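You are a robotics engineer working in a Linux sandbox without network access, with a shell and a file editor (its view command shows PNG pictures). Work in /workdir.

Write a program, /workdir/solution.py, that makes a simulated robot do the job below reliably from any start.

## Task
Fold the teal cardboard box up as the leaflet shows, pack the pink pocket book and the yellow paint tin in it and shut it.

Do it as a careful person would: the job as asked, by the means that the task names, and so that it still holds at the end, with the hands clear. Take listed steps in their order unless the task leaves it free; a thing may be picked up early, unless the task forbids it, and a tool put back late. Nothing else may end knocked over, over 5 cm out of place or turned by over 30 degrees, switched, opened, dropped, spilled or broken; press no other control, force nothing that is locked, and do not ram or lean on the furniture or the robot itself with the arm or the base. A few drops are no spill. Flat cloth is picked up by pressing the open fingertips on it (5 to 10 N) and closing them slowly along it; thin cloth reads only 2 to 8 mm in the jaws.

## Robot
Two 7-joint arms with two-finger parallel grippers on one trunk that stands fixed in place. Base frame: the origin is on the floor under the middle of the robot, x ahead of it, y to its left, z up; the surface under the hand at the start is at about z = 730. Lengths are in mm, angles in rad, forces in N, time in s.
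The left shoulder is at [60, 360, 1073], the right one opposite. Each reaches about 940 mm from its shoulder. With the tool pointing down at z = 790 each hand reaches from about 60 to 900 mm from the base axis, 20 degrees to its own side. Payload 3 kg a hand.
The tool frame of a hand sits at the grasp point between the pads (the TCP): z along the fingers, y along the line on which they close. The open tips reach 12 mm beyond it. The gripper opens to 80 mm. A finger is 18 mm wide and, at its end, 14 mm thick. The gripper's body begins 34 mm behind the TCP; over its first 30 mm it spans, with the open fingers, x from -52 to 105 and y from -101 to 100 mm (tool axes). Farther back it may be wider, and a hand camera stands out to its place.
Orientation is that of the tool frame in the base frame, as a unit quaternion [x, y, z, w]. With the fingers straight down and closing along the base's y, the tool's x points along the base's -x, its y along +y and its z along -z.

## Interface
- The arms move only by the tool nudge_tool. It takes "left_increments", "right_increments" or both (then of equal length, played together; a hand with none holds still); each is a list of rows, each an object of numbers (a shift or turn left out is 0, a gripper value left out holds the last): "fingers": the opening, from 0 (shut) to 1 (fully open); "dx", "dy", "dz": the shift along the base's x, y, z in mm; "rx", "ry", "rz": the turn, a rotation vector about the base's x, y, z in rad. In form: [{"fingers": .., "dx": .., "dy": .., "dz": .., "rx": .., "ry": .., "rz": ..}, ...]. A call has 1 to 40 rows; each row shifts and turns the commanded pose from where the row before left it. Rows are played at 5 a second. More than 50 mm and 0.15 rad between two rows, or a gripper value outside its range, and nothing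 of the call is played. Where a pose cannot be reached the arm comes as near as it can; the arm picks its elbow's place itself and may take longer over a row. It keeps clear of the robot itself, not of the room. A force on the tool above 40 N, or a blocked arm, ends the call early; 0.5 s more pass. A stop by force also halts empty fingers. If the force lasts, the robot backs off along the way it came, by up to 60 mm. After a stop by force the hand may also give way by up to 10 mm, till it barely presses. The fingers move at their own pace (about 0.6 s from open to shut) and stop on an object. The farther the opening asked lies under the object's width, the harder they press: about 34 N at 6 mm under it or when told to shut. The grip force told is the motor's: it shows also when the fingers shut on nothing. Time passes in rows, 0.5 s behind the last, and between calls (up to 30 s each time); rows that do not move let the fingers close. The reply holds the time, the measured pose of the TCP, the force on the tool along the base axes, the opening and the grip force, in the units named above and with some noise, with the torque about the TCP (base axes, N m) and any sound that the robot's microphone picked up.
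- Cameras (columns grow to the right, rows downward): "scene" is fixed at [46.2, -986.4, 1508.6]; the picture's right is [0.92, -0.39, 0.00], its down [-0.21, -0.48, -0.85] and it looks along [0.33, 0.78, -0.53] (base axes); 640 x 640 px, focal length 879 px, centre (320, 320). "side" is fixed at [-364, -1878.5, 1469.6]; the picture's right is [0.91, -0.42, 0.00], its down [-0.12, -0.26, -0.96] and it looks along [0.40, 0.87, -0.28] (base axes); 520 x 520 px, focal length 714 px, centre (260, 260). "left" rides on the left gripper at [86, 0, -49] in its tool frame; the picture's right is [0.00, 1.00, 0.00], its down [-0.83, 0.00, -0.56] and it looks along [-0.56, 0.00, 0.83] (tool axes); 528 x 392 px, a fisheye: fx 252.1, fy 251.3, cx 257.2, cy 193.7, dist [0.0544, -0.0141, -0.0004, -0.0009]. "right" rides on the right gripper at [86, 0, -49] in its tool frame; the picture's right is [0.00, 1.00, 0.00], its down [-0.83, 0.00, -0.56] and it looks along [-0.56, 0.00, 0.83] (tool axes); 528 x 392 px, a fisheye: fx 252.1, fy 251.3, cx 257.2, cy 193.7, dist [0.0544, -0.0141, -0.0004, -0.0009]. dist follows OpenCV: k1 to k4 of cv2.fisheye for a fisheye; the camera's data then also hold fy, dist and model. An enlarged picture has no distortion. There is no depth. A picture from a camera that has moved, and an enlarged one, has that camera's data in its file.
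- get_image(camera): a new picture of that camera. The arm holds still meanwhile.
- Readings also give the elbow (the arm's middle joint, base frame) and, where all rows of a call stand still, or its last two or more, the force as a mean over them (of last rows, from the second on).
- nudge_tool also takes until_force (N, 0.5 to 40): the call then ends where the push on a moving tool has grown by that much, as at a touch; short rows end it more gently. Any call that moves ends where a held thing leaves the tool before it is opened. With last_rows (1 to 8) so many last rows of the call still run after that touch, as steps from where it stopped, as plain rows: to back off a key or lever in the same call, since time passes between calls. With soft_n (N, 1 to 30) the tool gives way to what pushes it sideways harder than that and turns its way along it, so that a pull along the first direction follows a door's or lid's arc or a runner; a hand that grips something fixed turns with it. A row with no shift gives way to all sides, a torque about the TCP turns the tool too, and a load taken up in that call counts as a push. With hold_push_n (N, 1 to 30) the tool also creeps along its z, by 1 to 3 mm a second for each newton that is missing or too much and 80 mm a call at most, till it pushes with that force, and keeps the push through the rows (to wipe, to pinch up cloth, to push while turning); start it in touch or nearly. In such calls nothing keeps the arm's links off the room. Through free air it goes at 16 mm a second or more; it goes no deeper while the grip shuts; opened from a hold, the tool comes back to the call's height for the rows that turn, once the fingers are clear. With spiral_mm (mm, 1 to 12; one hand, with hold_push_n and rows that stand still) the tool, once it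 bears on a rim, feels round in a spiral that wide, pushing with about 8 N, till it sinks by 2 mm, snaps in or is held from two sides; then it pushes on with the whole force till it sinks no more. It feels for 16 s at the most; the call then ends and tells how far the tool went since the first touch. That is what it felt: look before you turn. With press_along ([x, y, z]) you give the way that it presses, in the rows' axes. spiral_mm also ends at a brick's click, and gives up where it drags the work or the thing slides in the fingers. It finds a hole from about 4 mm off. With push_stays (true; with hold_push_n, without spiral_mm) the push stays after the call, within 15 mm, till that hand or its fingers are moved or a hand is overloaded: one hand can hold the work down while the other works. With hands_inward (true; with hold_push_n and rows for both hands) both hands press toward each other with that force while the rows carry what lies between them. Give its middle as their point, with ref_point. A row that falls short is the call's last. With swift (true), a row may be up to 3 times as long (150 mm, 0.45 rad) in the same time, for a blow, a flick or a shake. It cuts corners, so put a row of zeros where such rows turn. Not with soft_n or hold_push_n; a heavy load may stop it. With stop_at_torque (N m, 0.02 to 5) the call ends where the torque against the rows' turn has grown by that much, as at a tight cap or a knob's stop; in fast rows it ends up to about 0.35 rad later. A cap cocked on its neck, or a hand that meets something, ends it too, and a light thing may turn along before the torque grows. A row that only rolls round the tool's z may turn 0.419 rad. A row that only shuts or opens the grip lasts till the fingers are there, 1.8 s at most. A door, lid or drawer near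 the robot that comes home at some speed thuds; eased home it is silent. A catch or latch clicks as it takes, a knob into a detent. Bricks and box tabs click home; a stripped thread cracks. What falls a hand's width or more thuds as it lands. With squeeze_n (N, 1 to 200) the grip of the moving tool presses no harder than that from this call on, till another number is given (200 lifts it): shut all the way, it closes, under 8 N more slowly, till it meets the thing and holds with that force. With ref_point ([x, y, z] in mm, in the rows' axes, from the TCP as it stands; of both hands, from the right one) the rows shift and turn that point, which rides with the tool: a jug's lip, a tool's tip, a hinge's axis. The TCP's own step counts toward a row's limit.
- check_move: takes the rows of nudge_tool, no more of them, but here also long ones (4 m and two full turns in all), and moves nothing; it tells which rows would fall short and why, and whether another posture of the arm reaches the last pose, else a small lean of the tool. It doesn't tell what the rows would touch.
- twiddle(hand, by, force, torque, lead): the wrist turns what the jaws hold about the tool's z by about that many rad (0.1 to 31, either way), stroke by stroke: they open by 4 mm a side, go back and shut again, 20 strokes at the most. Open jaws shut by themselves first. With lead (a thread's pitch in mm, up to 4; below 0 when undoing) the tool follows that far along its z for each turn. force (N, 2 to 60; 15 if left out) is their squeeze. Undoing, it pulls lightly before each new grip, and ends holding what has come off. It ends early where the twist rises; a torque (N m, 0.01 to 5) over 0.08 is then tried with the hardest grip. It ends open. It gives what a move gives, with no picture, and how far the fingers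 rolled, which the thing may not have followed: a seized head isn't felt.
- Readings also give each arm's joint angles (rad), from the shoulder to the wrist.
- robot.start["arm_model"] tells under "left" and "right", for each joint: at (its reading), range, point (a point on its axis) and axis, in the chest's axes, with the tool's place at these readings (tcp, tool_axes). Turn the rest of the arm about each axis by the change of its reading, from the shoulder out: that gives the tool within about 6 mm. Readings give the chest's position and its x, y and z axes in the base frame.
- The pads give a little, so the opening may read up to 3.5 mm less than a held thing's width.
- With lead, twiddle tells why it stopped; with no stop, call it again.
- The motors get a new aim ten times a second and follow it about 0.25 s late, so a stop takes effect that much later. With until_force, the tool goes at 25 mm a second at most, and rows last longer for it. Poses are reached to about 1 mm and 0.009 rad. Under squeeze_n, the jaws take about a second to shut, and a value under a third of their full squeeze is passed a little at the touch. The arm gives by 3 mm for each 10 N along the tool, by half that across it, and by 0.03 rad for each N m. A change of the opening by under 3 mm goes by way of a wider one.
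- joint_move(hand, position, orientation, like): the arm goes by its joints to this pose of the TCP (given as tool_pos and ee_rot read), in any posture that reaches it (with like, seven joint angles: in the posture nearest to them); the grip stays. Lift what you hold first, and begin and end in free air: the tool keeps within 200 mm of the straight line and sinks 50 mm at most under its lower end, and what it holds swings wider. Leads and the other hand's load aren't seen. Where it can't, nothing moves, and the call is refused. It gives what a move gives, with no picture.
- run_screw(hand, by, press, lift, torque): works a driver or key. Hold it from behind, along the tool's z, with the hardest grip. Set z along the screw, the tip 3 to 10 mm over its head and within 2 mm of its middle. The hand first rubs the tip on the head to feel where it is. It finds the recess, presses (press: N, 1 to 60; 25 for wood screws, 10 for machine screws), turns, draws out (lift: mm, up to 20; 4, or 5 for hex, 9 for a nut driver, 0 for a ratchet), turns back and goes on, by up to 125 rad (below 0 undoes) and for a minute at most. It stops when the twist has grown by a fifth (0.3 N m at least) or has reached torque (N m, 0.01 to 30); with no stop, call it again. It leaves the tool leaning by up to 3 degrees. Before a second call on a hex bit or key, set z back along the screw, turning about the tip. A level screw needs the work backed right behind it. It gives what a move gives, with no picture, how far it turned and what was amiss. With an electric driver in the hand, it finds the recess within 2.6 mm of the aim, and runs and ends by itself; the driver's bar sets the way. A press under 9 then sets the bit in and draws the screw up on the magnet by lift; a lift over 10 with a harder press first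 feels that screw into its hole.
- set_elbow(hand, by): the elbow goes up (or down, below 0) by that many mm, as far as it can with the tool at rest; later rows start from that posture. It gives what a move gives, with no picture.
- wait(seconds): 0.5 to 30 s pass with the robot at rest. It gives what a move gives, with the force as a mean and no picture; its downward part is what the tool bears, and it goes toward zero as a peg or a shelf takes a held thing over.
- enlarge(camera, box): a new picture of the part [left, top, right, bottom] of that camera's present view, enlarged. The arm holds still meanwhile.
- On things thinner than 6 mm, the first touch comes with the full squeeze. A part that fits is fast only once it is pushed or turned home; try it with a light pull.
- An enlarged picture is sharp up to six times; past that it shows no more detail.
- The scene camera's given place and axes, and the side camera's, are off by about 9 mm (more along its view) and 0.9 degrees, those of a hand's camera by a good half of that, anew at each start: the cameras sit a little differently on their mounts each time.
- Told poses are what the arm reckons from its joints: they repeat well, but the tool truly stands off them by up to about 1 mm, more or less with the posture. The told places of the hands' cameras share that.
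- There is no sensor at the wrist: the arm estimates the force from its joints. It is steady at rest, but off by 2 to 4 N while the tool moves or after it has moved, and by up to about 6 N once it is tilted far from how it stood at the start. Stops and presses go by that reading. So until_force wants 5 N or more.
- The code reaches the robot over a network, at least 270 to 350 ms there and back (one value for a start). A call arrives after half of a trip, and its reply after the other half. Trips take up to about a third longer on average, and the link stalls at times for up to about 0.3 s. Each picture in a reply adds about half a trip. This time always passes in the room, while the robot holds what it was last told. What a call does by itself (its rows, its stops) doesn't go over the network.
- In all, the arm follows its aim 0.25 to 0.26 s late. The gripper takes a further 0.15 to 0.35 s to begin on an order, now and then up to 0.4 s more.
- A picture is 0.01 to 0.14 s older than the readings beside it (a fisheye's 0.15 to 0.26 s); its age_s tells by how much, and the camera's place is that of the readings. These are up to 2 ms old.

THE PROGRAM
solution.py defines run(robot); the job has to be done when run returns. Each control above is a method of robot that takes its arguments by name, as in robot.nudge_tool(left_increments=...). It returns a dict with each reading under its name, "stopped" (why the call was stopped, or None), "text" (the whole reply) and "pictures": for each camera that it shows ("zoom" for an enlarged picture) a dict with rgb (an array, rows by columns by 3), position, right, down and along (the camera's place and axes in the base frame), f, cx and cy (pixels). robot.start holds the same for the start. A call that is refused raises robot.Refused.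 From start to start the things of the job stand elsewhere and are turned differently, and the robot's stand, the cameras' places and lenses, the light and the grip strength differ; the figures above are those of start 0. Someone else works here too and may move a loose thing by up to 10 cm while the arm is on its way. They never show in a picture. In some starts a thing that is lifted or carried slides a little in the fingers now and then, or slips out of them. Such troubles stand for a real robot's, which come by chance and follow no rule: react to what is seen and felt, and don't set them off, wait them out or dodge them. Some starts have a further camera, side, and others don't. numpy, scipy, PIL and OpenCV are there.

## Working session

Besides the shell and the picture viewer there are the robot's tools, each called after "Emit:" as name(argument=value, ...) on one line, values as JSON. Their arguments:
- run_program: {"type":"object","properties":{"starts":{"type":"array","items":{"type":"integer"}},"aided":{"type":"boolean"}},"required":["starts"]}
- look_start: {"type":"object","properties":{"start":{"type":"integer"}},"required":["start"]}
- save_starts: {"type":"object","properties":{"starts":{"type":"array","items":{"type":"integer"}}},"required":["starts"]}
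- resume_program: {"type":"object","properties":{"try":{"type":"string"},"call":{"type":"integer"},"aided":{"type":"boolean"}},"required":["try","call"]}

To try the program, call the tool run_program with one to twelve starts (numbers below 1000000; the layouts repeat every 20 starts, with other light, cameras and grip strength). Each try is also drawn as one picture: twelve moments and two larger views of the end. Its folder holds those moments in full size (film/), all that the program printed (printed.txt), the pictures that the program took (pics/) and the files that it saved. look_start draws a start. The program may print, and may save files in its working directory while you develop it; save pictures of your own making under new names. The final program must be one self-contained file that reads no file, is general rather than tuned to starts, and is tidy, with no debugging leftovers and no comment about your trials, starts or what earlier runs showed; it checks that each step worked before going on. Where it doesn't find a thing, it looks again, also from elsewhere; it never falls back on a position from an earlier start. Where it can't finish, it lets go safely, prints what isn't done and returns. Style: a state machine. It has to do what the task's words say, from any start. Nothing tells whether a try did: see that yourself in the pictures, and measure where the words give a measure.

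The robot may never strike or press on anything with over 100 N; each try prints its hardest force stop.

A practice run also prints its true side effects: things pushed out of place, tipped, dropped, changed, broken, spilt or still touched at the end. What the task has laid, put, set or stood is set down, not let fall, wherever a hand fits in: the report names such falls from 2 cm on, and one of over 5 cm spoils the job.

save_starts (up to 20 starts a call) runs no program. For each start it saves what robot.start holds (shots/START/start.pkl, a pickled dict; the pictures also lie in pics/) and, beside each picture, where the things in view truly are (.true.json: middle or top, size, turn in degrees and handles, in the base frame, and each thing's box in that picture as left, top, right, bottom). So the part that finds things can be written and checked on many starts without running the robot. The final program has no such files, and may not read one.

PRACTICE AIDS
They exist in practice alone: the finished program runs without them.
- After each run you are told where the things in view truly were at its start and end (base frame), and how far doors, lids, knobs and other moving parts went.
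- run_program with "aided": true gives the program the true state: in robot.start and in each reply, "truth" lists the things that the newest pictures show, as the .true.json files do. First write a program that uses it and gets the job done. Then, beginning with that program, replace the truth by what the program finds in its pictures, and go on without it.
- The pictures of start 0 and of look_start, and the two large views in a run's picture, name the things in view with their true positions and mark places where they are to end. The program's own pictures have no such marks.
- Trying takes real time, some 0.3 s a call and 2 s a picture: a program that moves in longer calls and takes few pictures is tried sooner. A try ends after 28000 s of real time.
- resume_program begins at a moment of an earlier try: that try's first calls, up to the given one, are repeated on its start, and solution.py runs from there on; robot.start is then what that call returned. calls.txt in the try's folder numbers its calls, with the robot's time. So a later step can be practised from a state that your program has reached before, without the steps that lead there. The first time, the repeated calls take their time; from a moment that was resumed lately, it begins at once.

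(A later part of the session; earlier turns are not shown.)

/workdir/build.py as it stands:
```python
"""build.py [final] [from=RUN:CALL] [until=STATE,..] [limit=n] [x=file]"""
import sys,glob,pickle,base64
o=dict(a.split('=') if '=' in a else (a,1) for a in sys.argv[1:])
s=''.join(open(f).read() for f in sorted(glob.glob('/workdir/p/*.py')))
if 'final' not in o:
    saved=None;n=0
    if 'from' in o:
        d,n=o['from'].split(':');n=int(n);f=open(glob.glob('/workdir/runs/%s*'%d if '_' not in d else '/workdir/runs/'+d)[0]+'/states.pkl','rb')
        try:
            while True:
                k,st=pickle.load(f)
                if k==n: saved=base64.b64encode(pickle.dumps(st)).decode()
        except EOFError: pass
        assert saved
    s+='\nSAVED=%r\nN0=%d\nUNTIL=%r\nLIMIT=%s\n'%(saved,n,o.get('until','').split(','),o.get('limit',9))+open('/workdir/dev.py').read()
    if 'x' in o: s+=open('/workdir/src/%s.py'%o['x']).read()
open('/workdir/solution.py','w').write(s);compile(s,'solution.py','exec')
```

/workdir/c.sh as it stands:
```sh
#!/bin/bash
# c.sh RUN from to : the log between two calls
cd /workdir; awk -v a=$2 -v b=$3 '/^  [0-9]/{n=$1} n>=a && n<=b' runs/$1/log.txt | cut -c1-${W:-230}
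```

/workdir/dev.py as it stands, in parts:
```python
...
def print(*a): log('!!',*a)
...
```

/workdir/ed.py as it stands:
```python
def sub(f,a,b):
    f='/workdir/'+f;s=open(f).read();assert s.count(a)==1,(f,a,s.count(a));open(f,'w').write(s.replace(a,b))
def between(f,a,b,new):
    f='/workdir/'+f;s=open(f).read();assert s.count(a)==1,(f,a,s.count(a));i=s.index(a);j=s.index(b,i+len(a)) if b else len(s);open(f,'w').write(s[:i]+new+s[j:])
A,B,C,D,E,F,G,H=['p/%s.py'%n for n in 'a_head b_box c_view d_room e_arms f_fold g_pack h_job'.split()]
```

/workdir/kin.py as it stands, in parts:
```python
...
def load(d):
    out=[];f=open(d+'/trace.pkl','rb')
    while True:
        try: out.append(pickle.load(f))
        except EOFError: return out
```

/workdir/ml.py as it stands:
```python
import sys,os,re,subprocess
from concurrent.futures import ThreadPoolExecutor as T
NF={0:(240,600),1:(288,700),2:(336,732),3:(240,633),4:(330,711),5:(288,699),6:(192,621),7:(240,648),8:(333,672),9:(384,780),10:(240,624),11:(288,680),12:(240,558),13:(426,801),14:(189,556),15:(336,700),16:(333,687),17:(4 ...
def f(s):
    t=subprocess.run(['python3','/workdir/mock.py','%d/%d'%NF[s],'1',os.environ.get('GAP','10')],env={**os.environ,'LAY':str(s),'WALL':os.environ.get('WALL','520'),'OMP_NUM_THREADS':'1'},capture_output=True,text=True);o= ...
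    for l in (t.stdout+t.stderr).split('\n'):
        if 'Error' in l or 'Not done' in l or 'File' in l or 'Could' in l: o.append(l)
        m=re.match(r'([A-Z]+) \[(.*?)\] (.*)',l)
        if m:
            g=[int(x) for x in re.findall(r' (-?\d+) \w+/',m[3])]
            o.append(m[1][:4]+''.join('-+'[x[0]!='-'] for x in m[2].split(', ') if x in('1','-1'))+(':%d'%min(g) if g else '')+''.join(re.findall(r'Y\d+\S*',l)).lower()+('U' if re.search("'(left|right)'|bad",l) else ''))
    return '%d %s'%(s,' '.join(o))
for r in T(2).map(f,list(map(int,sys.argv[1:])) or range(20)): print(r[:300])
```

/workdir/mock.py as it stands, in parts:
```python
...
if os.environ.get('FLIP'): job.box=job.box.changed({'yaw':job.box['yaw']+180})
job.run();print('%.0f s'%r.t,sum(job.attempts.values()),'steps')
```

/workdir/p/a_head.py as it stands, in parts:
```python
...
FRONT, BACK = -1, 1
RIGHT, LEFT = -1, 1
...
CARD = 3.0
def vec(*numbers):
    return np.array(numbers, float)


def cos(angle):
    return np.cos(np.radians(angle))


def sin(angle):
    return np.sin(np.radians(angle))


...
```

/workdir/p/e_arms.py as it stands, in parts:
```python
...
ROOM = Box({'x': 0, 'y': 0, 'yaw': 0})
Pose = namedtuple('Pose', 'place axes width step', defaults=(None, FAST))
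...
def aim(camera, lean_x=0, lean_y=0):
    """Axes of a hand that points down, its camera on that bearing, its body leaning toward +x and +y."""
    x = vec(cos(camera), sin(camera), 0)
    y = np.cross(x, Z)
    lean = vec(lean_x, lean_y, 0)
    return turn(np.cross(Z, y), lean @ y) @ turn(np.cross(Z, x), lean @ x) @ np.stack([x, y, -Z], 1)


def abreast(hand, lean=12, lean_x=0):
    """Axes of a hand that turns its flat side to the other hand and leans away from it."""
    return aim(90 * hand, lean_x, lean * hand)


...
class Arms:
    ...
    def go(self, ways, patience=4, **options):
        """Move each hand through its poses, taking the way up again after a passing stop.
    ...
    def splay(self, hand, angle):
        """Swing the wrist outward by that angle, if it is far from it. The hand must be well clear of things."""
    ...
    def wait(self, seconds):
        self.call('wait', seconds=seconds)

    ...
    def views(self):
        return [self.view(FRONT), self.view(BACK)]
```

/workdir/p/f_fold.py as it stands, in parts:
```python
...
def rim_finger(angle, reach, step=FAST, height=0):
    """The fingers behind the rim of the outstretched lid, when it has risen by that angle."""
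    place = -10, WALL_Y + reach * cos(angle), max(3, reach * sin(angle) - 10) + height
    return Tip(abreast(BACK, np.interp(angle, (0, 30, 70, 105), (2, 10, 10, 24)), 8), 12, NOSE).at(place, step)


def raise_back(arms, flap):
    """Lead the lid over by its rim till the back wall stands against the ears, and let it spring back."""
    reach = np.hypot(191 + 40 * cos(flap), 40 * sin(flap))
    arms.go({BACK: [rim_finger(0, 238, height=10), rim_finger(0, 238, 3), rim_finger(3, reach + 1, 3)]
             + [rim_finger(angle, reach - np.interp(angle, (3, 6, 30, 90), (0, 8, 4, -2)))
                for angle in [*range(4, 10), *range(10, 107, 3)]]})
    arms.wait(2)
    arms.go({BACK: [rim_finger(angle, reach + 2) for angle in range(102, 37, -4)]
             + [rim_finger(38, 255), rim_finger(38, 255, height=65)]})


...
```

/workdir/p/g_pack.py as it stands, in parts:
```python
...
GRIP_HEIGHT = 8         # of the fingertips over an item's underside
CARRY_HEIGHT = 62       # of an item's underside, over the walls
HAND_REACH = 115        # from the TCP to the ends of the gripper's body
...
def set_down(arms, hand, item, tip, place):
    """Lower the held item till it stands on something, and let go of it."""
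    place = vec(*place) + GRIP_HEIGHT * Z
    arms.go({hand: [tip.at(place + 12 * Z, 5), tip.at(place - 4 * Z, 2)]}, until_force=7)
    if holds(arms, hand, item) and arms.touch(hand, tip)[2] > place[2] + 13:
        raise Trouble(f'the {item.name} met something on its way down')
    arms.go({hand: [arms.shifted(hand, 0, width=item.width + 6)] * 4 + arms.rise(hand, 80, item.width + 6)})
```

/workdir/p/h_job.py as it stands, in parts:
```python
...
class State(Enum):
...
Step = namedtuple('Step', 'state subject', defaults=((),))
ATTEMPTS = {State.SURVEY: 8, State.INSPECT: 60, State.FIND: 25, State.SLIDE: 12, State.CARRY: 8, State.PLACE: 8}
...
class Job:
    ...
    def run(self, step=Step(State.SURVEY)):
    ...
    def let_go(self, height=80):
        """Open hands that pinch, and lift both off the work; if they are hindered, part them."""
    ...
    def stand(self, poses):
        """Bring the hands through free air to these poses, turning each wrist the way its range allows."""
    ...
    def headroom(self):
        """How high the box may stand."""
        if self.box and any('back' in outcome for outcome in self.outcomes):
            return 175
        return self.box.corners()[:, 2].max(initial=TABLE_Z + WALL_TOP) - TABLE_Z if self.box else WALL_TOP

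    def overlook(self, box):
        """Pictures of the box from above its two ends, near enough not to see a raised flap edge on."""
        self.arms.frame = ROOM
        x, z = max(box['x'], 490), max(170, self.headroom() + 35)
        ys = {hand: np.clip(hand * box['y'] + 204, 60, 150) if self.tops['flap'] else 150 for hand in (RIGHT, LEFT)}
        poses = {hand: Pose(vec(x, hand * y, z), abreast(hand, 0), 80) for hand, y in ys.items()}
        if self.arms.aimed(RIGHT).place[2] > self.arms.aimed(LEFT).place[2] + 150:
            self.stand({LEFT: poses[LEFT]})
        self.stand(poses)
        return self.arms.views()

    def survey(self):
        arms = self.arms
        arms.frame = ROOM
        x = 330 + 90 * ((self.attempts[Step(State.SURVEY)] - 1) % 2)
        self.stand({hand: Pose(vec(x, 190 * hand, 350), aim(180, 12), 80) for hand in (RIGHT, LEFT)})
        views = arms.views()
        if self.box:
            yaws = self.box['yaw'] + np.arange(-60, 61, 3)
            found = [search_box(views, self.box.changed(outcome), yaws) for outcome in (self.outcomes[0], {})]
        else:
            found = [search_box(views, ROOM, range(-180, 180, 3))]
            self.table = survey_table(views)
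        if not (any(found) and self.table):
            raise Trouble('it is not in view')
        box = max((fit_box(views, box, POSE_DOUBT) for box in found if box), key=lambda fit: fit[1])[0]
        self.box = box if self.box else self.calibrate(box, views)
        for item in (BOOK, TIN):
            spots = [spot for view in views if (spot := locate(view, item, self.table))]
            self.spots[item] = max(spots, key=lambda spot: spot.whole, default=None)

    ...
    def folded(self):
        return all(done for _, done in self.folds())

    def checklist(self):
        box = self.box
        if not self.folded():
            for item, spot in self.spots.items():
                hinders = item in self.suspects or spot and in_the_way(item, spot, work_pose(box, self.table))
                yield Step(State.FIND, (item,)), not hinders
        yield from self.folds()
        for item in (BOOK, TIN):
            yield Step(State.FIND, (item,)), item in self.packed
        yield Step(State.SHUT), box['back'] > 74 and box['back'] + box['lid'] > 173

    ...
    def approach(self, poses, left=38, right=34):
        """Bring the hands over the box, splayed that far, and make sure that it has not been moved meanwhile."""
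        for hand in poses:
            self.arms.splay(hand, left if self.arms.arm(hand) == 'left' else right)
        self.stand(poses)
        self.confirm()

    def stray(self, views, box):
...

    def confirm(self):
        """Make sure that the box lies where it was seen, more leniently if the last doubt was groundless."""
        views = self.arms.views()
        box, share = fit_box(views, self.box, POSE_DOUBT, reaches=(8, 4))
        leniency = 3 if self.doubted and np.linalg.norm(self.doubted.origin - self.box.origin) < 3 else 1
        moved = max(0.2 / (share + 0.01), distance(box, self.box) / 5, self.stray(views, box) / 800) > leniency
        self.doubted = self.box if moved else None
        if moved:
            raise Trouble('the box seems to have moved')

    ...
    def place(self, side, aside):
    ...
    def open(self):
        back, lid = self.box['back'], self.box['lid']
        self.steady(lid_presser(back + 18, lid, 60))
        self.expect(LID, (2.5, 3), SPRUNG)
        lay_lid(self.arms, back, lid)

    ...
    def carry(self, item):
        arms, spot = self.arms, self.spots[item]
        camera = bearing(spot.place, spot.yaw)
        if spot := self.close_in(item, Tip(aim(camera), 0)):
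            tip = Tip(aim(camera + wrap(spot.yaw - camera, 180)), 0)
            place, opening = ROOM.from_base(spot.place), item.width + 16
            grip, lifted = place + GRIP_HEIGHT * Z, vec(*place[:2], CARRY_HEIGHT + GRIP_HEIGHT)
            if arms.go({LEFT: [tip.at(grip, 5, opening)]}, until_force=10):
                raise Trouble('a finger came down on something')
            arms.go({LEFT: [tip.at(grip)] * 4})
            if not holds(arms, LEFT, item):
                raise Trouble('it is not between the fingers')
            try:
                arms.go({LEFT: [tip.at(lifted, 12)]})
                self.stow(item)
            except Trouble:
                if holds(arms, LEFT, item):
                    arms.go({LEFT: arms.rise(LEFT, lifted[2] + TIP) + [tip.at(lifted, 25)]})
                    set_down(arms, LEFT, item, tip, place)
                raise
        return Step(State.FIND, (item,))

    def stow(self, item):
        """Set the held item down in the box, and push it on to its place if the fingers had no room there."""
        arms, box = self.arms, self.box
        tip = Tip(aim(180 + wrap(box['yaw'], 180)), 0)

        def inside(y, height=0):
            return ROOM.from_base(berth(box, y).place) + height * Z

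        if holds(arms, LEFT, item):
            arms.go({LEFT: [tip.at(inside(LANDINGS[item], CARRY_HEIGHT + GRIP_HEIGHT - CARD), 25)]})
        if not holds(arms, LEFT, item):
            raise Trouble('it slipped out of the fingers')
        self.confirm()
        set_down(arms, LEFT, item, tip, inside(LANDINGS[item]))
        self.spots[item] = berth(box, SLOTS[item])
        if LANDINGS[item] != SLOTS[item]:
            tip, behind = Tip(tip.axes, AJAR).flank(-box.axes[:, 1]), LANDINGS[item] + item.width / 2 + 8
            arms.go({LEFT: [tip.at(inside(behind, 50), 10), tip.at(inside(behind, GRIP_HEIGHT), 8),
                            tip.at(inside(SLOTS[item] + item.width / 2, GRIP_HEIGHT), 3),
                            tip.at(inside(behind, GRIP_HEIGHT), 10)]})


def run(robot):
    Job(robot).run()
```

Emit:
resume_program(try="100_start3013", call=232, aided=true)

```text
start 3013: the program ran to its end; ended at 552 s after 24 calls; force stops 0; side effects: bx roll is still touched; bx flap is still touched; picture: runs/102_start3013/film.png
truly, at the start (base frame, mm): teal cardboard box middle [618.0, -23.0, 731.0], turned 44.0 degrees; pink pocket book middle [724.0, 363.0, 740.0], turned -19.0 degrees; teal cardboard box inside top [617.0, -21.0, 733.0], turned 44.0 degrees; yellow paint tin middle [605.0, 468.0, 739.0], turned 167.0 degrees; teal cardboard box left back ear middle [472.0, -25.0, 731.0], turned to 0.0 degrees (shut 90.0, open 0.0); teal cardboard box left side middle [542.0, -97.0, 731.0], turned to 0.0 degrees (shut 90.0, open 0.0); teal cardboard box back wall middle [547.0, 49.0, 731.0], turned to -0.0 degrees (shut 90.0, open 0.0); teal cardboard box left lid wing middle [410.0, 53.0, 731.0], turned to 0.0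 degrees (shut 90.0, open 0.0); teal cardboard box lid middle [480.0, 118.0, 731.0], turned to -0.0 degrees (shut 90.0, open 0.0); teal cardboard box left front ear middle [614.0, -170.0, 731.0], turned to -0.0 degrees (shut 90.0, open 0.0); teal cardboard box front wall middle [688.0, -95.0, 731.0], turned to -0.0 degrees (shut 90.0, open 0.0); teal cardboard box right back ear middle [623.0, 123.0, 731.0], turned to 0.0 degrees (shut 90.0, open 0.0); teal cardboard box right side middle [693.0, 51.0, 731.0], turned to -0.0 degrees (shut 90.0, open 0.0); teal cardboard box lid flap middle [417.0, 183.0, 731.0], turned to 0.0 degrees (shut 90.0, open 0.0); teal cardboard box wall top middle [707.0, -114.0, 731.0], turned to -0.0 degrees (shut 90.0, open 0.0); teal cardboard box right lid wing middle [546.0, 186.0, 731.0], turned to 0.0 degrees (shut 90.0, open 0.0)
truly, at the end (base frame, mm): teal cardboard box middle [581.0, -55.0, 732.0], turned 0.0 degrees; pink pocket book middle [724.0, 363.0, 740.0], turned -19.0 degrees; teal cardboard box inside top [581.0, -53.0, 733.0], turned 0.0 degrees; yellow paint tin middle [605.0, 468.0, 739.0], turned 167.0 degrees; teal cardboard box lid flap middle [581.0, -33.0, 930.0], turned to 24.9 degrees (shut 90.0, open 0.0); teal cardboard box right front ear middle [634.0, -129.0, 756.0], turned to 89.6 degrees (shut 90.0, open 0.0); teal cardboard box right side middle [663.0, -55.0, 756.0], turned to 89.0 degrees (shut 90.0, open 0.0); teal cardboard box wall top middle [581.0, -129.0, 780.0], turned to 84.8 degrees (shut 90.0, open 0.0); teal cardboard box front wall middle [581.0, -132.0, 756.0], turned to 89.4 degrees (shut 90.0, open 0.0); teal cardboard box inner wall middle [581.0, -125.0, 756.0], turned to 94.3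 degrees (shut 90.0, open 0.0); teal cardboard box lid middle [581.0, 3.0, 848.0], turned to 21.9 degrees (shut 90.0, open 0.0); teal cardboard box left lid wing middle [485.0, 1.0, 851.0], turned to 0.3 degrees (shut 90.0, open 0.0); teal cardboard box right lid wing middle [676.0, 2.0, 851.0], turned to 0.3 degrees (shut 90.0, open 0.0); teal cardboard box left front ear middle [528.0, -129.0, 756.0], turned to 89.6 degrees (shut 90.0, open 0.0); teal cardboard box right back ear middle [636.0, 18.0, 757.0], turned to 89.3 degrees (shut 90.0, open 0.0); teal cardboard box back wall middle [581.0, 23.0, 756.0], turned to 85.9 degrees (shut 90.0, open 0.0)
truly, parts that move: teal cardboard box left back ear turns from 90 (shut) to 0 (open) degrees: 0 at the start, -13.7 to 84 on the way, 83.3 at the end; teal cardboard box left side turns from 90 (shut) to 0 (open) degrees: 0 at the start, 0 to 142.7 on the way, 89 at the end; teal cardboard box back wall turns from 90 (shut) to 0 (open) degrees: -0 at the start, -0.2 to 85.9 on the way, 85.9 at the end; teal cardboard box left lid wing turns from 90 (shut) to 0 (open) degrees: 0 at the start, 0 to 0.3 on the way, 0.3 at the end; teal cardboard box lid turns from 90 (shut) to 0 (open) degrees: -0 at the start, -0.1 to 24.4 on the way, 21.9 at the end; teal cardboard box left front ear turns from 90 (shut) to 0 (open) degrees: -0 at the start, -13.5 to 90.8 on the way, 89.6 at the end; teal cardboard box front wall turns from 90 (shut) to 0 (open) degrees: -0 at the start, -0 to 90.5 on the way, 89.4 at the end; teal cardboard box right back ear turns from 90 (shut) to 0 (open) degrees: 0 at the start, -15.9 to 89.3 on the way, 89.3 at the end
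```

```bash
cd /workdir; cp bak/solution099.py solution.py; cut -c1-170 runs/102*/log.txt
```

```text
   true x=580.3 y=-55.1 ya=-0.1 li=-0.0 fl=21.0 eFb=82.4 ti=0.0
finger off [ 0.8  1.  -0.1]
  4 f[95 -79 62] e[0.5 -0.3 0. ] F[-1 -2 10] w80 b[-8 304 51] e[0.2 0.8 -0.1] F[-3 2 0] w12 | x=581 y=-56 fr=89 to=85 in=94 li=4.7 fl=34 sN=89 eNf=90 sF=89 eFf=90 eFb=82 
   true x=580.7 y=-55.9 ya=0.1 li=4.7 fl=33.5 eFb=82.4 ti=0.0
  7 f[95 -80 62] e[0.7 -1. 0. ] F[1 -2 10] w80 b[-8 281 116] e[0.3 0.4 -0.3] F[-2 3 0] w12 | li=13 fl=30 ti=1 z=2
   true x=580.8 y=-55.6 ya=-0.2 li=13.2 fl=29.8 eFb=82.4 ti=1.0
  10 f[95 -80 62] e[0.8 -1.2 -0.1] F[1 -1 10] w80 b[-8 237 172] e[0.6 0.5 0.7] F[-1 2 1] w12 | fr=90 li=18 eNf=91 eFf=91 ti=2 z=3
   true x=580.8 y=-55.4 ya=-0.2 li=17.5 fl=29.8 eFb=82.4 ti=2.0
  13 f[95 -80 62] e[0.8 -1. 0. ] F[0 -3 10] w80 b[-8 178 211] e[0.2 0.5 0.2] F[-2 1 0] w12 | li=24 fl=28 eFb=85
   true x=580.7 y=-55.6 ya=0.3 li=24.4 fl=27.8 eFb=84.9 ti=2.0
  16 f[95 -80 62] e[0.8 -0.9 0. ] F[1 -1 11] w80 b[-8 109 229] e[0.9 0.6 0.4] F[-2 2 0] w12 | fl=26 eNf=90 eFb=87 ti=1 z=2 ba=61
   true x=580.9 y=-55.3 ya=0.1 ba=60.7 li=24.2 fl=26.0 eFb=87.2 ti=1.0
  19 f[95 -80 62] e[0.8 -0.6 0. ] F[1 -1 12] w80 b[-8 38 223] e[0.9 0.5 0.2] F[-1 0 -1] w12 | fr=89 fl=25 eFf=90 eFb=89 z=1 ba=81
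   true x=580.9 y=-55.3 ya=0.1 ba=81.2 li=23.4 fl=25.2 eFb=88.9 ti=1.0
  22 f[95 -79 62] e[0.6 -0.3 -0.1] F[2 1 11] w80 b[-8 27 220] e[1.1 0.4 0.4] F[-3 2 2] w12 | li=22 ti=0 ba=86
   true x=580.9 y=-55.3 ya=0.1 ba=85.9 li=21.9 fl=24.9 eFb=89.3 ti=0.0
```

```bash
cd /workdir; for f in runs/0[789]*/log.txt runs/101*/log.txt; do awk '/^==/{c=($4=="CARRY");t=($0~/tin/)?"T":"B"} c&&/fit 3/{printf "%s%s/%s ",t,$4,$6} c&&/stray/{printf "STRAY%s ",$3} c&&/seems/{printf "ALARM "}' $f; done; echo; for f in runs/08[5-9]*/log.txt runs/09*/log.txt runs/101*/log.txt; do awk '/^==/{s=$4} /seen/{l=$0} /^==.*CARRY/&&!d{d=1;print l}' $f | grep -o -e ' ba=[^ ]*' -e ' li=[^ ]*' | tr -d '\n'; echo -n ';'; done
```

```text
B0.51/3.9 T0.58/2.7 B0.28/3.7 T0.36/3.8 B0.40/2.4 T0.38/2.0 B0.54/2.9 T0.49/2.6 B0.42/1.1 T0.35/4.5 B0.53/2.2 T0.48/3.7 B0.30/1.3 T0.42/0.9 B0.35/2.2 T0.45/1.9 B0.35/3.3 T0.49/1.9 B0.34/0.9 T0.45/3.2 B0.31/0.9 T0.47/3.6 B0.35/3.1 T0.44/2.5 B0.38/2.2 T0.49/1.0 B0.34/2.3 T0.47/4.7 B0.30/2.8 T0.41/3.9 B0.61/1.9 T0.64/2.7 B0.51/3.0 T0.59/2.5 B0.54/0.9 T0.50/0.7 B0.31/2.6 T0.34/3.9 B0.28/0.9 T0.42/0.4 B0.64/1.3 T0.56/3.8 B0.33/2.8 T0.37/2.8 B0.56/0.6 T0.51/1.6 B0.36/1.2 T0.50/4.2 B0.36/2.9 T0.51/2.4 B0.34/1.7 T0.46/1.1 B0.40/2.0 T0.47/1.6 B0.71/2.6 T0.64/4.2 B0.50/3.6 T0.62/2.2 B0.54/2.3 T0.52/4.4 B0.53/1.4 T0.49/1.7 B0.22/4.3 T0.34/3.8 B0.33/1.3 T0.43/1.5 B0.35/1.2 T0.49/0.7 B0.27/3.6 T0.37/1.8 B0.28/3.4 T0.36/4.9 B0.32/2.6 T0.38/2.2 B0.34/1.3 T0.40/0.9 B0.33/2.9 T0.41/1.6 B0.45/2.2 T0.60/1.8 B0.66/2.0 T0.65/1.8 B0.30/2.7 T0.35/2.8 B0.59/2.3 T0.55/1.7 B0.59/1.4 T0.53/1.4 B0.27/1.7 T0.44/2.7 B0.56/1.2 T0.58/1.4 B0.29/3.1 T0.37/2.9 B0.38/3.4 T0.42/1.4 B0.39/2.7 T0.47/2.5 B0.33/3.0 T0.43/4.5 B0.40/1.3 T0.47/2.8 B0.25/2.6 T0.30/4.1 B0.22/3.3 T0.38/2.5 B0.41/1.4 T0.49/1.9 
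;;; ba=2.8 li=2.6; ba=2.3 li=4.5;;; ba=1.6 li=1.7;;; ba=1.5 li=0.9; ba=2.9 li=-0.9; ba=2.0 li=0.9;; ba=2.9 li=-0.1; ba=0.9 li=1.8; ba=2.7 li=0.1;;;; ba=1.7 li=1.1;; ba=1.8 li=1.2; ba=2.0 li=0.2; ba=0.8 li=3.2;
```

```bash
cd /workdir; python3 - <<'E'
from ed import *
sub(F,"(3, 6, 30, 90), (0, 8, 4, -2))","(3, 6, 30, 90), (0, 8, 3, -5))")
sub(G,"CARRY_HEIGHT = 62       # of an item's underside, over the walls","CLEARANCE = 15          # of a carried item over the highest part of the box")
sub(H,"""            grip, lifted = place + GRIP_HEIGHT * Z, vec(*place[:2], CARRY_HEIGHT + GRIP_HEIGHT)
""","""            grip, lifted = place + GRIP_HEIGHT * Z, vec(*place[:2], self.headroom() + CLEARANCE + GRIP_HEIGHT)
""")
sub(H,"self.stow(item)","self.stow(item, lifted[2])")
sub(H,'''    def stow(self, item):
        """Set the held item down in the box, and push it on to its place if the fingers had no room there."""''','''    def stow(self, item, level):
        """Carry the held item into the box, and push it on to its place if the fingers had no room there."""''')
sub(H,"CARRY_HEIGHT + GRIP_HEIGHT - CARD), 25)","level - CARD), 25)")
sub(H,"""        self.confirm()
        set_down(""","""        self.confirm(leniency=1.5)
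        set_down(""")
sub(H,"def confirm(self):","def confirm(self, leniency=1):")
sub(H,"""        leniency = 3 if self.doubted and np.linalg.norm(self.doubted.origin - self.box.origin) < 3 else 1
""","""        if self.doubted and np.linalg.norm(self.doubted.origin - self.box.origin) < 3:
            leniency = 3
""")
E
python3 - <<'E'
s=open('/workdir/mock.py').read()
if 'RESURVEY' not in s:
    s=s.replace("job.run();","""if os.environ.get('RESURVEY'):
    _i=job.inspect;flip=[0];ATTEMPTS[State.SURVEY]=99;ATTEMPTS[State.INSPECT]=199
    def insp():
        o=_i();flip[0]^=1
        return Step(State.SURVEY) if flip[0] else o
    job.inspect=insp
job.run();""")
    open('/workdir/mock.py','w').write(s)
E
RESURVEY=1 python3 ml.py 13 2 6 14
```

```text
13 SLIDy520 ISURy533
2 SHUTy524
6 ROLLy0[3,l6,c7] SURVy572 ISURy550
14 EAR--:10 ROLLy0[3,l6,c7] SURVy531 SURVy545 ISURy527
```

```bash
cd /workdir; python3 - <<'E'
from ed import *
sub(H,"""        arms.frame = ROOM
        x = 330 + 90""","""        arms.frame = ROOM
        if self.box:
            self.let_go(120)
            arms.splay(LEFT, -5)
        x = 330 + 90""")
E
RESURVEY=1 python3 ml.py 13 2 6 14 0 9 17 11; cat > src/buckle.py <<'E'

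def raise_back(arms, flap):
    reach = np.hypot(191 + 40 * cos(flap), 40 * sin(flap))
    arms.go({BACK: [rim_finger(0, 238, height=10), rim_finger(0, 238, 3), rim_finger(3, reach + 1, 3)]
             + [rim_finger(angle, reach - np.interp(angle, (3, 6, 30, 90, 123), (0, 8, 4, -2, 6)))
                for angle in [*range(4, 10), *range(10, 125, 3)]]})
    arms.wait(2)
    arms.go({BACK: [rim_finger(angle, reach + 2) for angle in range(118, 37, -4)]
             + [rim_finger(38, 255), rim_finger(38, 255, height=65)]})
E
python3 build.py x=buckle from=101_start3013:223 limit=4
```

```text
13 PLAC:9 SLIDy520
2 SHUTy524
6 ROLLy0[3,l6,c7] SURV:-9 ISUR:-7 PLAC:6
14 EAR--:10 ROLLy0[3,l6,c7] SURV:4 ISUR:3 PLAC:5
0 
9 SHUTy520
17 PLAC:8
11 SURV:6 ISUR:5 PLAC:5
```

Emit:
resume_program(try="101_start3013", call=223, aided=true)

```text
start 3013: the program ran to its end; ended at 1023 s after 197 calls; force stops 0; side effects: none; picture: runs/103_start3013/film.png
truly, at the start (base frame, mm): teal cardboard box middle [618.0, -23.0, 731.0], turned 44.0 degrees; pink pocket book middle [724.0, 363.0, 740.0], turned -19.0 degrees; teal cardboard box inside top [617.0, -21.0, 733.0], turned 44.0 degrees; yellow paint tin middle [605.0, 468.0, 739.0], turned 167.0 degrees; teal cardboard box left back ear middle [472.0, -25.0, 731.0], turned to 0.0 degrees (shut 90.0, open 0.0); teal cardboard box left side middle [542.0, -97.0, 731.0], turned to 0.0 degrees (shut 90.0, open 0.0); teal cardboard box back wall middle [547.0, 49.0, 731.0], turned to -0.0 degrees (shut 90.0, open 0.0); teal cardboard box left lid wing middle [410.0, 53.0, 731.0], turned to 0.0 degrees (shut 90.0, open 0.0); teal cardboard box lid middle [480.0, 118.0, 731.0], turned to -0.0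 degrees (shut 90.0, open 0.0); teal cardboard box left front ear middle [614.0, -170.0, 731.0], turned to -0.0 degrees (shut 90.0, open 0.0); teal cardboard box front wall middle [688.0, -95.0, 731.0], turned to -0.0 degrees (shut 90.0, open 0.0); teal cardboard box right back ear middle [623.0, 123.0, 731.0], turned to 0.0 degrees (shut 90.0, open 0.0); teal cardboard box right side middle [693.0, 51.0, 731.0], turned to -0.0 degrees (shut 90.0, open 0.0); teal cardboard box lid flap middle [417.0, 183.0, 731.0], turned to 0.0 degrees (shut 90.0, open 0.0); teal cardboard box wall top middle [707.0, -114.0, 731.0], turned to -0.0 degrees (shut 90.0, open 0.0); teal cardboard box right lid wing middle [546.0, 186.0, 731.0], turned to 0.0 degrees (shut 90.0, open 0.0)
truly, at the end (base frame, mm): teal cardboard box middle [583.0, -57.0, 731.0], turned 1.0 degrees; pink pocket book middle [588.0, -87.0, 743.0], turned 1.0 degrees; teal cardboard box inside top [583.0, -56.0, 733.0], turned 1.0 degrees; yellow paint tin middle [588.0, -13.0, 742.0], turned -180.0 degrees; teal cardboard box wall top middle [584.0, -131.0, 780.0], turned to 85.9 degrees (shut 90.0, open 0.0); teal cardboard box lid flap middle [584.0, -123.0, 758.0], turned to 86.5 degrees (shut 90.0, open 0.0); teal cardboard box front wall middle [584.0, -134.0, 756.0], turned to 89.4 degrees (shut 90.0, open 0.0); teal cardboard box inner wall middle [584.0, -127.0, 756.0], turned to 93.3 degrees (shut 90.0, open 0.0); teal cardboard box lid middle [583.0, -50.0, 779.0], turned to 93.2 degrees (shut 90.0, open 0.0); teal cardboard box left front ear middle [531.0, -131.0, 756.0], turned to 89.6 degrees (shut 90.0, open 0.0); teal cardboard box right front ear middle [636.0, -130.0, 756.0], turned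 to 89.6 degrees (shut 90.0, open 0.0); teal cardboard box left lid wing middle [507.0, -54.0, 760.0], turned to 91.5 degrees (shut 90.0, open 0.0); teal cardboard box right lid wing middle [659.0, -52.0, 760.0], turned to 92.7 degrees (shut 90.0, open 0.0); teal cardboard box left side middle [502.0, -58.0, 756.0], turned to 89.5 degrees (shut 90.0, open 0.0); teal cardboard box right side middle [665.0, -57.0, 756.0], turned to 89.5 degrees (shut 90.0, open 0.0); teal cardboard box back wall middle [582.0, 20.0, 756.0], turned to 87.4 degrees (shut 90.0, open 0.0)
truly, parts that move: teal cardboard box left back ear turns from 90 (shut) to 0 (open) degrees: 0 at the start, -12.9 to 90.6 on the way, 89.4 at the end; teal cardboard box left side turns from 90 (shut) to 0 (open) degrees: 0 at the start, 0 to 142.3 on the way, 89.5 at the end; teal cardboard box back wall turns from 90 (shut) to 0 (open) degrees: -0 at the start, -1.8 to 90.5 on the way, 87.4 at the end; teal cardboard box left lid wing turns from 90 (shut) to 0 (open) degrees: 0 at the start, 0 to 157.4 on the way, 91.5 at the end; teal cardboard box lid turns from 90 (shut) to 0 (open) degrees: -0 at the start, -0.8 to 93.2 on the way, 93.2 at the end; teal cardboard box left front ear turns from 90 (shut) to 0 (open) degrees: -0 at the start, -12.7 to 94.4 on the way, 89.6 at the end; teal cardboard box front wall turns from 90 (shut) to 0 (open) degrees: -0 at the start, -0 to 90.7 on the way, 89.4 at the end; teal cardboard box right back ear turns from 90 (shut) to 0 (open) degrees: 0 at the start, -16.8 to 90.6 on the way, 89.4 at the end
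```

```bash
cd /workdir; cp bak/solution099.py solution.py; ./s.sh 103; grep seen runs/103*/log.txt | grep -o -e ' ba=[^ ]* li=[^ ]*' | tr '\n' ';'
```

```text
#### 103_start3013 420 1022.3: 223BACK{231 left hand out of reach, approached as far as the arm can: row 12 (row 12: the arm would meet the other arm; short by 9.0 mm and 0}{232 left hand out of reach, approached as far as the arm can: row 1 (row 1: the arm would meet the other arm; short by 4.0 mm and 0.0} !! Could not fold the back wall up: a pose is out of reach>fr90,ba39,li16(+4.0),fl20,sN89,90,83,sF89,90,eFb86(-4.2),x580,y-61 236FINDbook(136,425,-18) !! stray 3750>li16(+5.1),y-82 243FINDtin(11,549,-13) !! stray 3325 249OPEN !! stray 8100 !! Could not lay the lid open: the box seems to have moved !! stray 5575 !! stray 2000 !! Could not see how far the box is folded: it is not where it was 257SURVEY>x604(+25.1),y-100(+2.6)>x578 264OPEN>ba0,li5 276PLACE-154>y-150 287WING->94,x571 304WING+>93 319FLAP>fl67(-9.0) 332FLAP>fl83 344PLACE054>x582,y-54 355FINDbook(141,414,-20) 359CARRYbook{touch} 370FINDbook(3,-32,-0) 373FINDtin(23,520,-14) 375SLIDEtin 379FINDtin(23,467,-14) 382CARRYtin{touch} 392FINDtin(3,42,-0) 398SHUT>ba89,li88(-5.4),eNb83(-6.0) !! The box is folded, packed and shut.
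 ba=38.6(-3.0) li=16.1(+4.0); ba=38.1(+3.0) li=15.8(+5.1); ba=35.5 li=14.1(+3.4); ba=35.5 li=14.1(+3.8); ba=33.1(-2.0) li=12.4(+2.1); ba=0.1 li=5.2; ba=-0.6 li=4.5; ba=1.6 li=4.4; ba=1.8 li=4.6; ba=2.4 li=4.1; ba=3.0 li=4.7; ba=-1.1(-1.6) li=4.8(+1.5); ba=-0.4(-1.5) li=5.0(+1.6); ba=89.0(+1.6) li=87.8(-5.4);
```

```bash
cd /workdir; W=150 ./c.sh 103_start3013 232 248 | grep -v -e fit -e seen -e spot; for a in 8 18; do sed -i "s/self.let_go(120)\n//; /x = 330 + 90/{x;}; /x = 330 + 90/!{h;}; " /dev/null 2>/dev/null; python3 - $a <<'E'
import re,sys
f='/workdir/p/h_job.py';s=open(f).read()
s,n=re.subn(r"(self.let_go\(120\)\n            arms.splay\(LEFT, )-?\d+",r"\g<1>"+sys.argv[1],s);assert n==1;open(f,'w').write(s)
E
echo splay $a; RESURVEY=1 python3 ml.py 13 6 14 11; done
```

```text
  232 f[97 -79 62] e[1.3 -0.2 5.6] F[0 0 18] w80 b[-8 -8 200] e[1. 26.5 17.4] F[-1 1 0] w12 | ## left hand out of reach, approached as far as the arm 
!! Could not fold the back wall up: a pose is out of reach. Looking again.
== 232 t=536 INSPECT 
  233 f[668 -130 72] e[-2. 0.8 -8.5] F[1 2 0] w80 | y=-56 z=0
  234 f[571 -150 201] e[-2.1 0.4 -8.6] F[2 1 0] w80 b[573 151 210] e[-0.1 1. -0.4] F[-2 0 2] w80 | x=581 y=-62 ya=-1 ba=42 li=12 fl=21
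== 236 t=539 FIND ['pocket book']
  237 JM left [1.5 0.5 -1.2 2.2 0.6 0.9 -1.6] dq 0.06 t546 | x=579 y=-84 li=11 eNb=84
  238 f[328 -225 391] e[-2.5 -0.2 -9.3] F[2 0 -2] w80 | ba=35 eFb=85
  239 b[726 373 288] e[-0.5 0. 0.9] F[-1 0 0] w80 |
== 240 t=556 INSPECT 
  241 f[577 -150 213] e[-3.1 -0.2 -8.6] F[2 0 -1] w80 b[578 150 223] e[-2.1 0.4 0.9] F[-2 1 0] w80 |
!! stray 3750
== 243 t=562 FIND ['paint tin']
  244 f[328 -225 391] e[-2.5 0.2 -9.4] F[3 0 -1] w80 |
  245 b[602 374 286] e[-1.1 1. 0.6] F[-2 -1 2] w80 |
== 246 t=573 INSPECT 
  247 f[576 -150 212] e[-1.9 0.3 -8.3] F[0 0 1] w80 b[576 150 220] e[-1.6 -0.1 0.4] F[-1 2 2] w80 |
!! stray 3325
== 249 t=580 OPEN 
splay 8
13 SURVy546 SURVy605 ISURy569 SURVy557 ISURy523 SURVy605 ISURy569 SURVy557 ISURy523 SURVy605 ISURy569 SURVy557 ISURy523 SURVy605 ISURy569 SURVy557 ISURy523 SURVy605 ISURy569 SURVy557 ISURy523 SURVy615 ISURy580 SURVy557 ISURy523 SURVy605 ISURy569 SURVy557 ISURy523 SURVy605 ISURy569 SURVy569 ISURy537 
6 ROLLy0[3,l6,c7]
14 EAR--:10 ROLLy0[3,l6,c7]
11 
splay 18
13 SURVy529 SURVy539 SURVy539 SURVy539 SURVy539 SURVy539 SURVy545 SURVy539 SURVy539 SURVy539 SURVy539 SURVy600 ISURy551 SLIDy520 SURVy539
6 SURVy529 SURVy535 SURVy580 ISURy557 SURVy535 SURVy580 ISURy557 SURVy535 SURVy580 ISURy557 SURVy535 SURVy580 ISURy557 SURVy535 SURVy580 ISURy557 ROLLy0[3,l6,c7] SURVy535 SURVy585 ISURy562 SURVy535 SURVy580 ISURy557 SURVy535 SURVy580 ISURy557 SURVy535 SURVy580 ISURy557 SURVy535 SURVy634 ISURy597 SUR
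14 SURVy529 SURVy535 SURVy580 ISURy557 SURVy535 SURVy580 ISURy557 SURVy535 SURVy580 ISURy557 SURVy535 SURVy580 ISURy557 SURVy535 SURVy580 ISURy557 SURVy535 SURVy580 ISURy557 EAR--:10 SURVy535 ROLLy0[3,l6,c7] SURVy580 ISURy557 SURVy542 ISURy524 SURVy580 ISURy557 SURVy527 SURVy580 ISURy557 SURVy535 SU
11 SURVy529 SURVy535 SURVy580 ISURy557 SURVy535 SURVy580 ISURy557 SURVy535 SURVy580 ISURy557 SURVy535 SURVy580 ISURy557 SURVy535 SURVy580 ISURy557 SURVy535 SURVy580 ISURy557 SURVy542 ISURy524 SURVy580 ISURy557 SURVy535 SURVy580 ISURy557 SURVy535 SURVy580 ISURy557 SURVy535 SURVy580 ISURy557 SURVy585 
```

```bash
cd /workdir; python3 - <<'E'
from ed import *
between(H,"""        if self.box:
            self.let_go(120)
            arms.splay""","""        views = arms.views()
        if self.box:
            yaws""","""        farther = (self.attempts[Step(State.SURVEY)] - 1) % 2
        self.stand({hand: Pose(vec(490 + 40 * farther, 150 * hand, 300), abreast(hand, 0), 80) if self.box
                    else Pose(vec(330 + 90 * farther, 190 * hand, 350), aim(180, 12), 80) for hand in (RIGHT, LEFT)})
""")
sub(H,"""        if not self.folded():
            for item, spot""","""        if box['back'] < 15 and not self.folded():
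            for item, spot""")
E
RESURVEY=1 python3 ml.py 13 6 14 11 0 9 | cut -c1-200; cat > tmp/gapd.py <<'E'
import glob,pickle,numpy as np
G=[]
for f in sorted(glob.glob('runs/0[789]*/states.pkl')+glob.glob('runs/10*/states.pkl')):
    fh=open(f,'rb');prev=None;big=[]
    try:
        while True:
            k,(step,J,A)=pickle.load(fh);nm=step[2][0][1]
            if prev=='INSPECT':
                for a in('left','right'):
                    g=np.linalg.norm(A['aims'][a][2][0]-A['readings'][a+'_tool_pos']);G.append(g)
                    if g>1.8: big.append('%d%s%.1f'%(k,a[0],g))
            prev=nm
    except EOFError: pass
    if big: print(f[5:-11],len(big),big[:3],big[-1])
print(len(G),np.percentile(G,[50,90,95,99]))
E
python3 tmp/gapd.py
```

```text
13 SLIDy520 SURVy542
6 ROLLy0[3,l6,c7]
14 EAR--:10 ROLLy0[3,l6,c7]
11 
0 SURVy536 SURVy547
9 ISURy522 ISURy528 SHUTy520
070_start0 5 ['32l3.4', '88r1.9', '184r2.5'] 256r2.6
070_start16 3 ['184l3.9', '184r1.8', '198l2.0'] 198l2.0
071_start13 4 ['212l2.5', '212r2.6', '271l2.9'] 271r2.3
071_start19 8 ['29l2.2', '41l2.6', '41r2.2'] 260r3.3
071_start2 2 ['72l2.5', '234l2.1'] 234l2.1
072_start2 1 ['258r2.0'] 258r2.0
073_start12 6 ['27l2.1', '269l3.2', '269r3.3'] 483l2.8
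073_start14 3 ['28l2.6', '91r1.8', '119r3.3'] 119r3.3
073_start15 2 ['176l2.6', '186l2.1'] 186l2.1
073_start3 27 ['24l2.0', '24r2.0', '34l3.0'] 799l16.9
073_start7 3 ['165r2.0', '235l2.0', '235r2.3'] 235r2.3
076_start15 2 ['196l2.1', '196r1.8'] 196r1.8
077_start1 3 ['197l2.7', '197r2.5', '257r4.2'] 257r4.2
077_start14 4 ['28l2.1', '81r2.1', '133l1.9'] 143l2.2
077_start4 3 ['226r3.2', '243l2.1', '285r2.6'] 285r2.6
077_start6 7 ['23l1.9', '23r2.0', '32r2.1'] 288l2.4
078_start10 4 ['176l3.3', '186l3.6', '196l3.3'] 208l2.8
078_start11 6 ['23r2.1', '38r3.0', '53r2.2'] 236r1.9
078_start14 2 ['48r2.7', '64r2.6'] 64r2.6
078_start17 5 ['63r2.1', '197l3.3', '197r2.6'] 269r3.4
078_start5 4 ['117l2.0', '198l2.3', '198r3.7'] 259l1.9
078_start8 4 ['184l2.1', '184r2.6', '258l2.7'] 258r2.7
078_start9 4 ['211r2.2', '227r2.3', '270l2.7'] 270r2.9
081_start22 6 ['107r2.2', '195l4.2', '195r2.6'] 243r1.8
081_start23 8 ['24l1.8', '34l2.8', '159r2.0'] 240r3.3
081_start26 7 ['23r1.9', '151r1.9', '171l3.5'] 257r2.9
081_start34 3 ['12r1.9', '115l1.8', '281r2.0'] 281r2.0
081_start35 8 ['24l1.8', '39r1.9', '54r2.0'] 205r3.1
081_start38 3 ['12l1.9', '172l4.0', '172r3.8'] 172r3.8
082_start38 4 ['171l2.3', '233l3.1', '233r3.3'] 287l1.9
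082_start40 6 ['89r1.9', '178l2.2', '178r4.3'] 261r2.1
082_start41 9 ['126l2.1', '173l1.9', '193l3.5'] 296l1.8
082_start44 4 ['12r1.9', '80r1.9', '210r3.1'] 306l2.1
082_start45 9 ['27r2.5', '65r1.9', '93l2.3'] 256r2.6
082_start47 4 ['159l2.8', '159r4.3', '223l2.8'] 223r3.2
082_start49 5 ['181r1.8', '192l3.5', '192r2.9'] 252r2.7
082_start53 7 ['178l2.5', '178r3.6', '191l2.6'] 249r1.8
083_start60 5 ['63l1.8', '182l3.5', '182r2.7'] 243r2.3
083_start63 5 ['24l2.1', '179r3.2', '229r2.0'] 283l2.1
083_start66 6 ['23r1.9', '73r2.0', '87l2.1'] 240l2.1
083_start68 1 ['181l2.5'] 181l2.5
083_start70 3 ['175l3.1', '237l3.4', '237r3.6'] 237r3.6
083_start71 5 ['53r1.8', '66r1.9', '168r3.1'] 229r2.0
083_start72 8 ['159r2.0', '166l2.0', '176l2.5'] 352r3.6
083_start74 7 ['48r1.9', '64r1.9', '199l2.0'] 282r3.5
083_start76 8 ['38r2.0', '77r1.8', '90r2.1'] 286r2.0
083_start77 3 ['27l2.1', '191l2.2', '219r1.8'] 219r1.8
083_start79 15 ['29l1.9', '41l1.9', '41r2.3'] 267r2.0
088_start94 11 ['23r2.5', '64r1.9', '196l2.4'] 351r1.8
088_start95 2 ['245l1.8', '301r2.3'] 301r2.3
089_start95 1 ['219r2.3'] 219r2.3
091_start83 8 ['101l2.3', '111l1.8', '182l4.1'] 345l2.1
091_start86 7 ['24r2.4', '152l2.1', '161l2.0'] 197r3.2
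091_start89 3 ['187l1.9', '212l2.5', '226l2.6'] 226l2.6
091_start90 7 ['92l1.9', '186l1.8', '211r2.1'] 366l2.4
092_start100 9 ['194l3.3', '194r2.5', '219l3.8'] 314r2.4
092_start106 3 ['212r2.3', '250r1.9', '308l2.4'] 308l2.4
092_start109 8 ['27l2.0', '184r2.1', '212l3.7'] 224r3.0
092_start112 9 ['27l1.8', '174r1.9', '225l3.2'] 354r2.0
092_start113 10 ['181l2.4', '194l3.0', '205l3.3'] 298r2.0
092_start114 8 ['64r1.8', '196r2.5', '221l2.6'] 337l1.9
093_start109 1 ['189r1.8'] 189r1.8
094_start109 1 ['203r1.8'] 203r1.8
097_start111 7 ['91l1.9', '173l3.1', '173r1.9'] 294r2.1
098_start111 2 ['225l4.3', '270l2.3'] 270l2.3
101_start3008 4 ['183l2.6', '183r3.2', '289r1.8'] 314l2.2
101_start3010 8 ['81r2.3', '182l2.3', '182r3.0'] 302r2.5
101_start3013 8 ['199l2.3', '199r2.8', '223r2.4'] 329r3.2
103_start3013 5 ['236r8.9', '243l2.4', '243r9.1'] 319r1.9
2818 [0.91104336 2.04688235 2.71227724 4.25117691]
```

```bash
cd /workdir && ls p bak | head -80 && wc -l p/*.py && diff -r bak/p099 p
```

```text
bak:
p070
p081
p084
p096
p099
solution084.py
solution096.py
solution099.py

p:
a_head.py
b_box.py
c_view.py
d_room.py
e_arms.py
f_fold.py
g_pack.py
h_job.py
   48 p/a_head.py
  115 p/b_box.py
  157 p/c_view.py
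  126 p/d_room.py
  213 p/e_arms.py
  261 p/f_fold.py
  123 p/g_pack.py
  490 p/h_job.py
 1533 total
diff -r bak/p099/f_fold.py p/f_fold.py
191c191
<              + [rim_finger(angle, reach - np.interp(angle, (3, 6, 30, 90), (0, 8, 4, -2)))
---
>              + [rim_finger(angle, reach - np.interp(angle, (3, 6, 30, 90), (0, 8, 3, -5)))
diff -r bak/p099/g_pack.py p/g_pack.py
6c6
< CARRY_HEIGHT = 62       # of an item's underside, over the walls
---
> CLEARANCE = 15          # of a carried item over the highest part of the box
diff -r bak/p099/h_job.py p/h_job.py
122,123c122,124
<         x = 330 + 90 * ((self.attempts[Step(State.SURVEY)] - 1) % 2)
<         self.stand({hand: Pose(vec(x, 190 * hand, 350), aim(180, 12), 80) for hand in (RIGHT, LEFT)})
---
>         farther = (self.attempts[Step(State.SURVEY)] - 1) % 2
>         self.stand({hand: Pose(vec(490 + 40 * farther, 150 * hand, 300), abreast(hand, 0), 80) if self.box
>                     else Pose(vec(330 + 90 * farther, 190 * hand, 350), aim(180, 12), 80) for hand in (RIGHT, LEFT)})
214c215
<         if not self.folded():
---
>         if box['back'] < 15 and not self.folded():
246c247
<     def confirm(self):
---
>     def confirm(self, leniency=1):
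250c251,252
<         leniency = 3 if self.doubted and np.linalg.norm(self.doubted.origin - self.box.origin) < 3 else 1
---
>         if self.doubted and np.linalg.norm(self.doubted.origin - self.box.origin) < 3:
>             leniency = 3
449c451
<             grip, lifted = place + GRIP_HEIGHT * Z, vec(*place[:2], CARRY_HEIGHT + GRIP_HEIGHT)
---
>             grip, lifted = place + GRIP_HEIGHT * Z, vec(*place[:2], self.headroom() + CLEARANCE + GRIP_HEIGHT)
457c459
<                 self.stow(item)
---
>                 self.stow(item, lifted[2])
465,466c467,468
<     def stow(self, item):
<         """Set the held item down in the box, and push it on to its place if the fingers had no room there."""
---
>     def stow(self, item, level):
>         """Carry the held item into the box, and push it on to its place if the fingers had no room there."""
474c476
<             arms.go({LEFT: [tip.at(inside(LANDINGS[item], CARRY_HEIGHT + GRIP_HEIGHT - CARD), 25)]})
---
>             arms.go({LEFT: [tip.at(inside(LANDINGS[item], level - CARD), 25)]})
477c479
<         self.confirm()
---
>         self.confirm(leniency=1.5)
```

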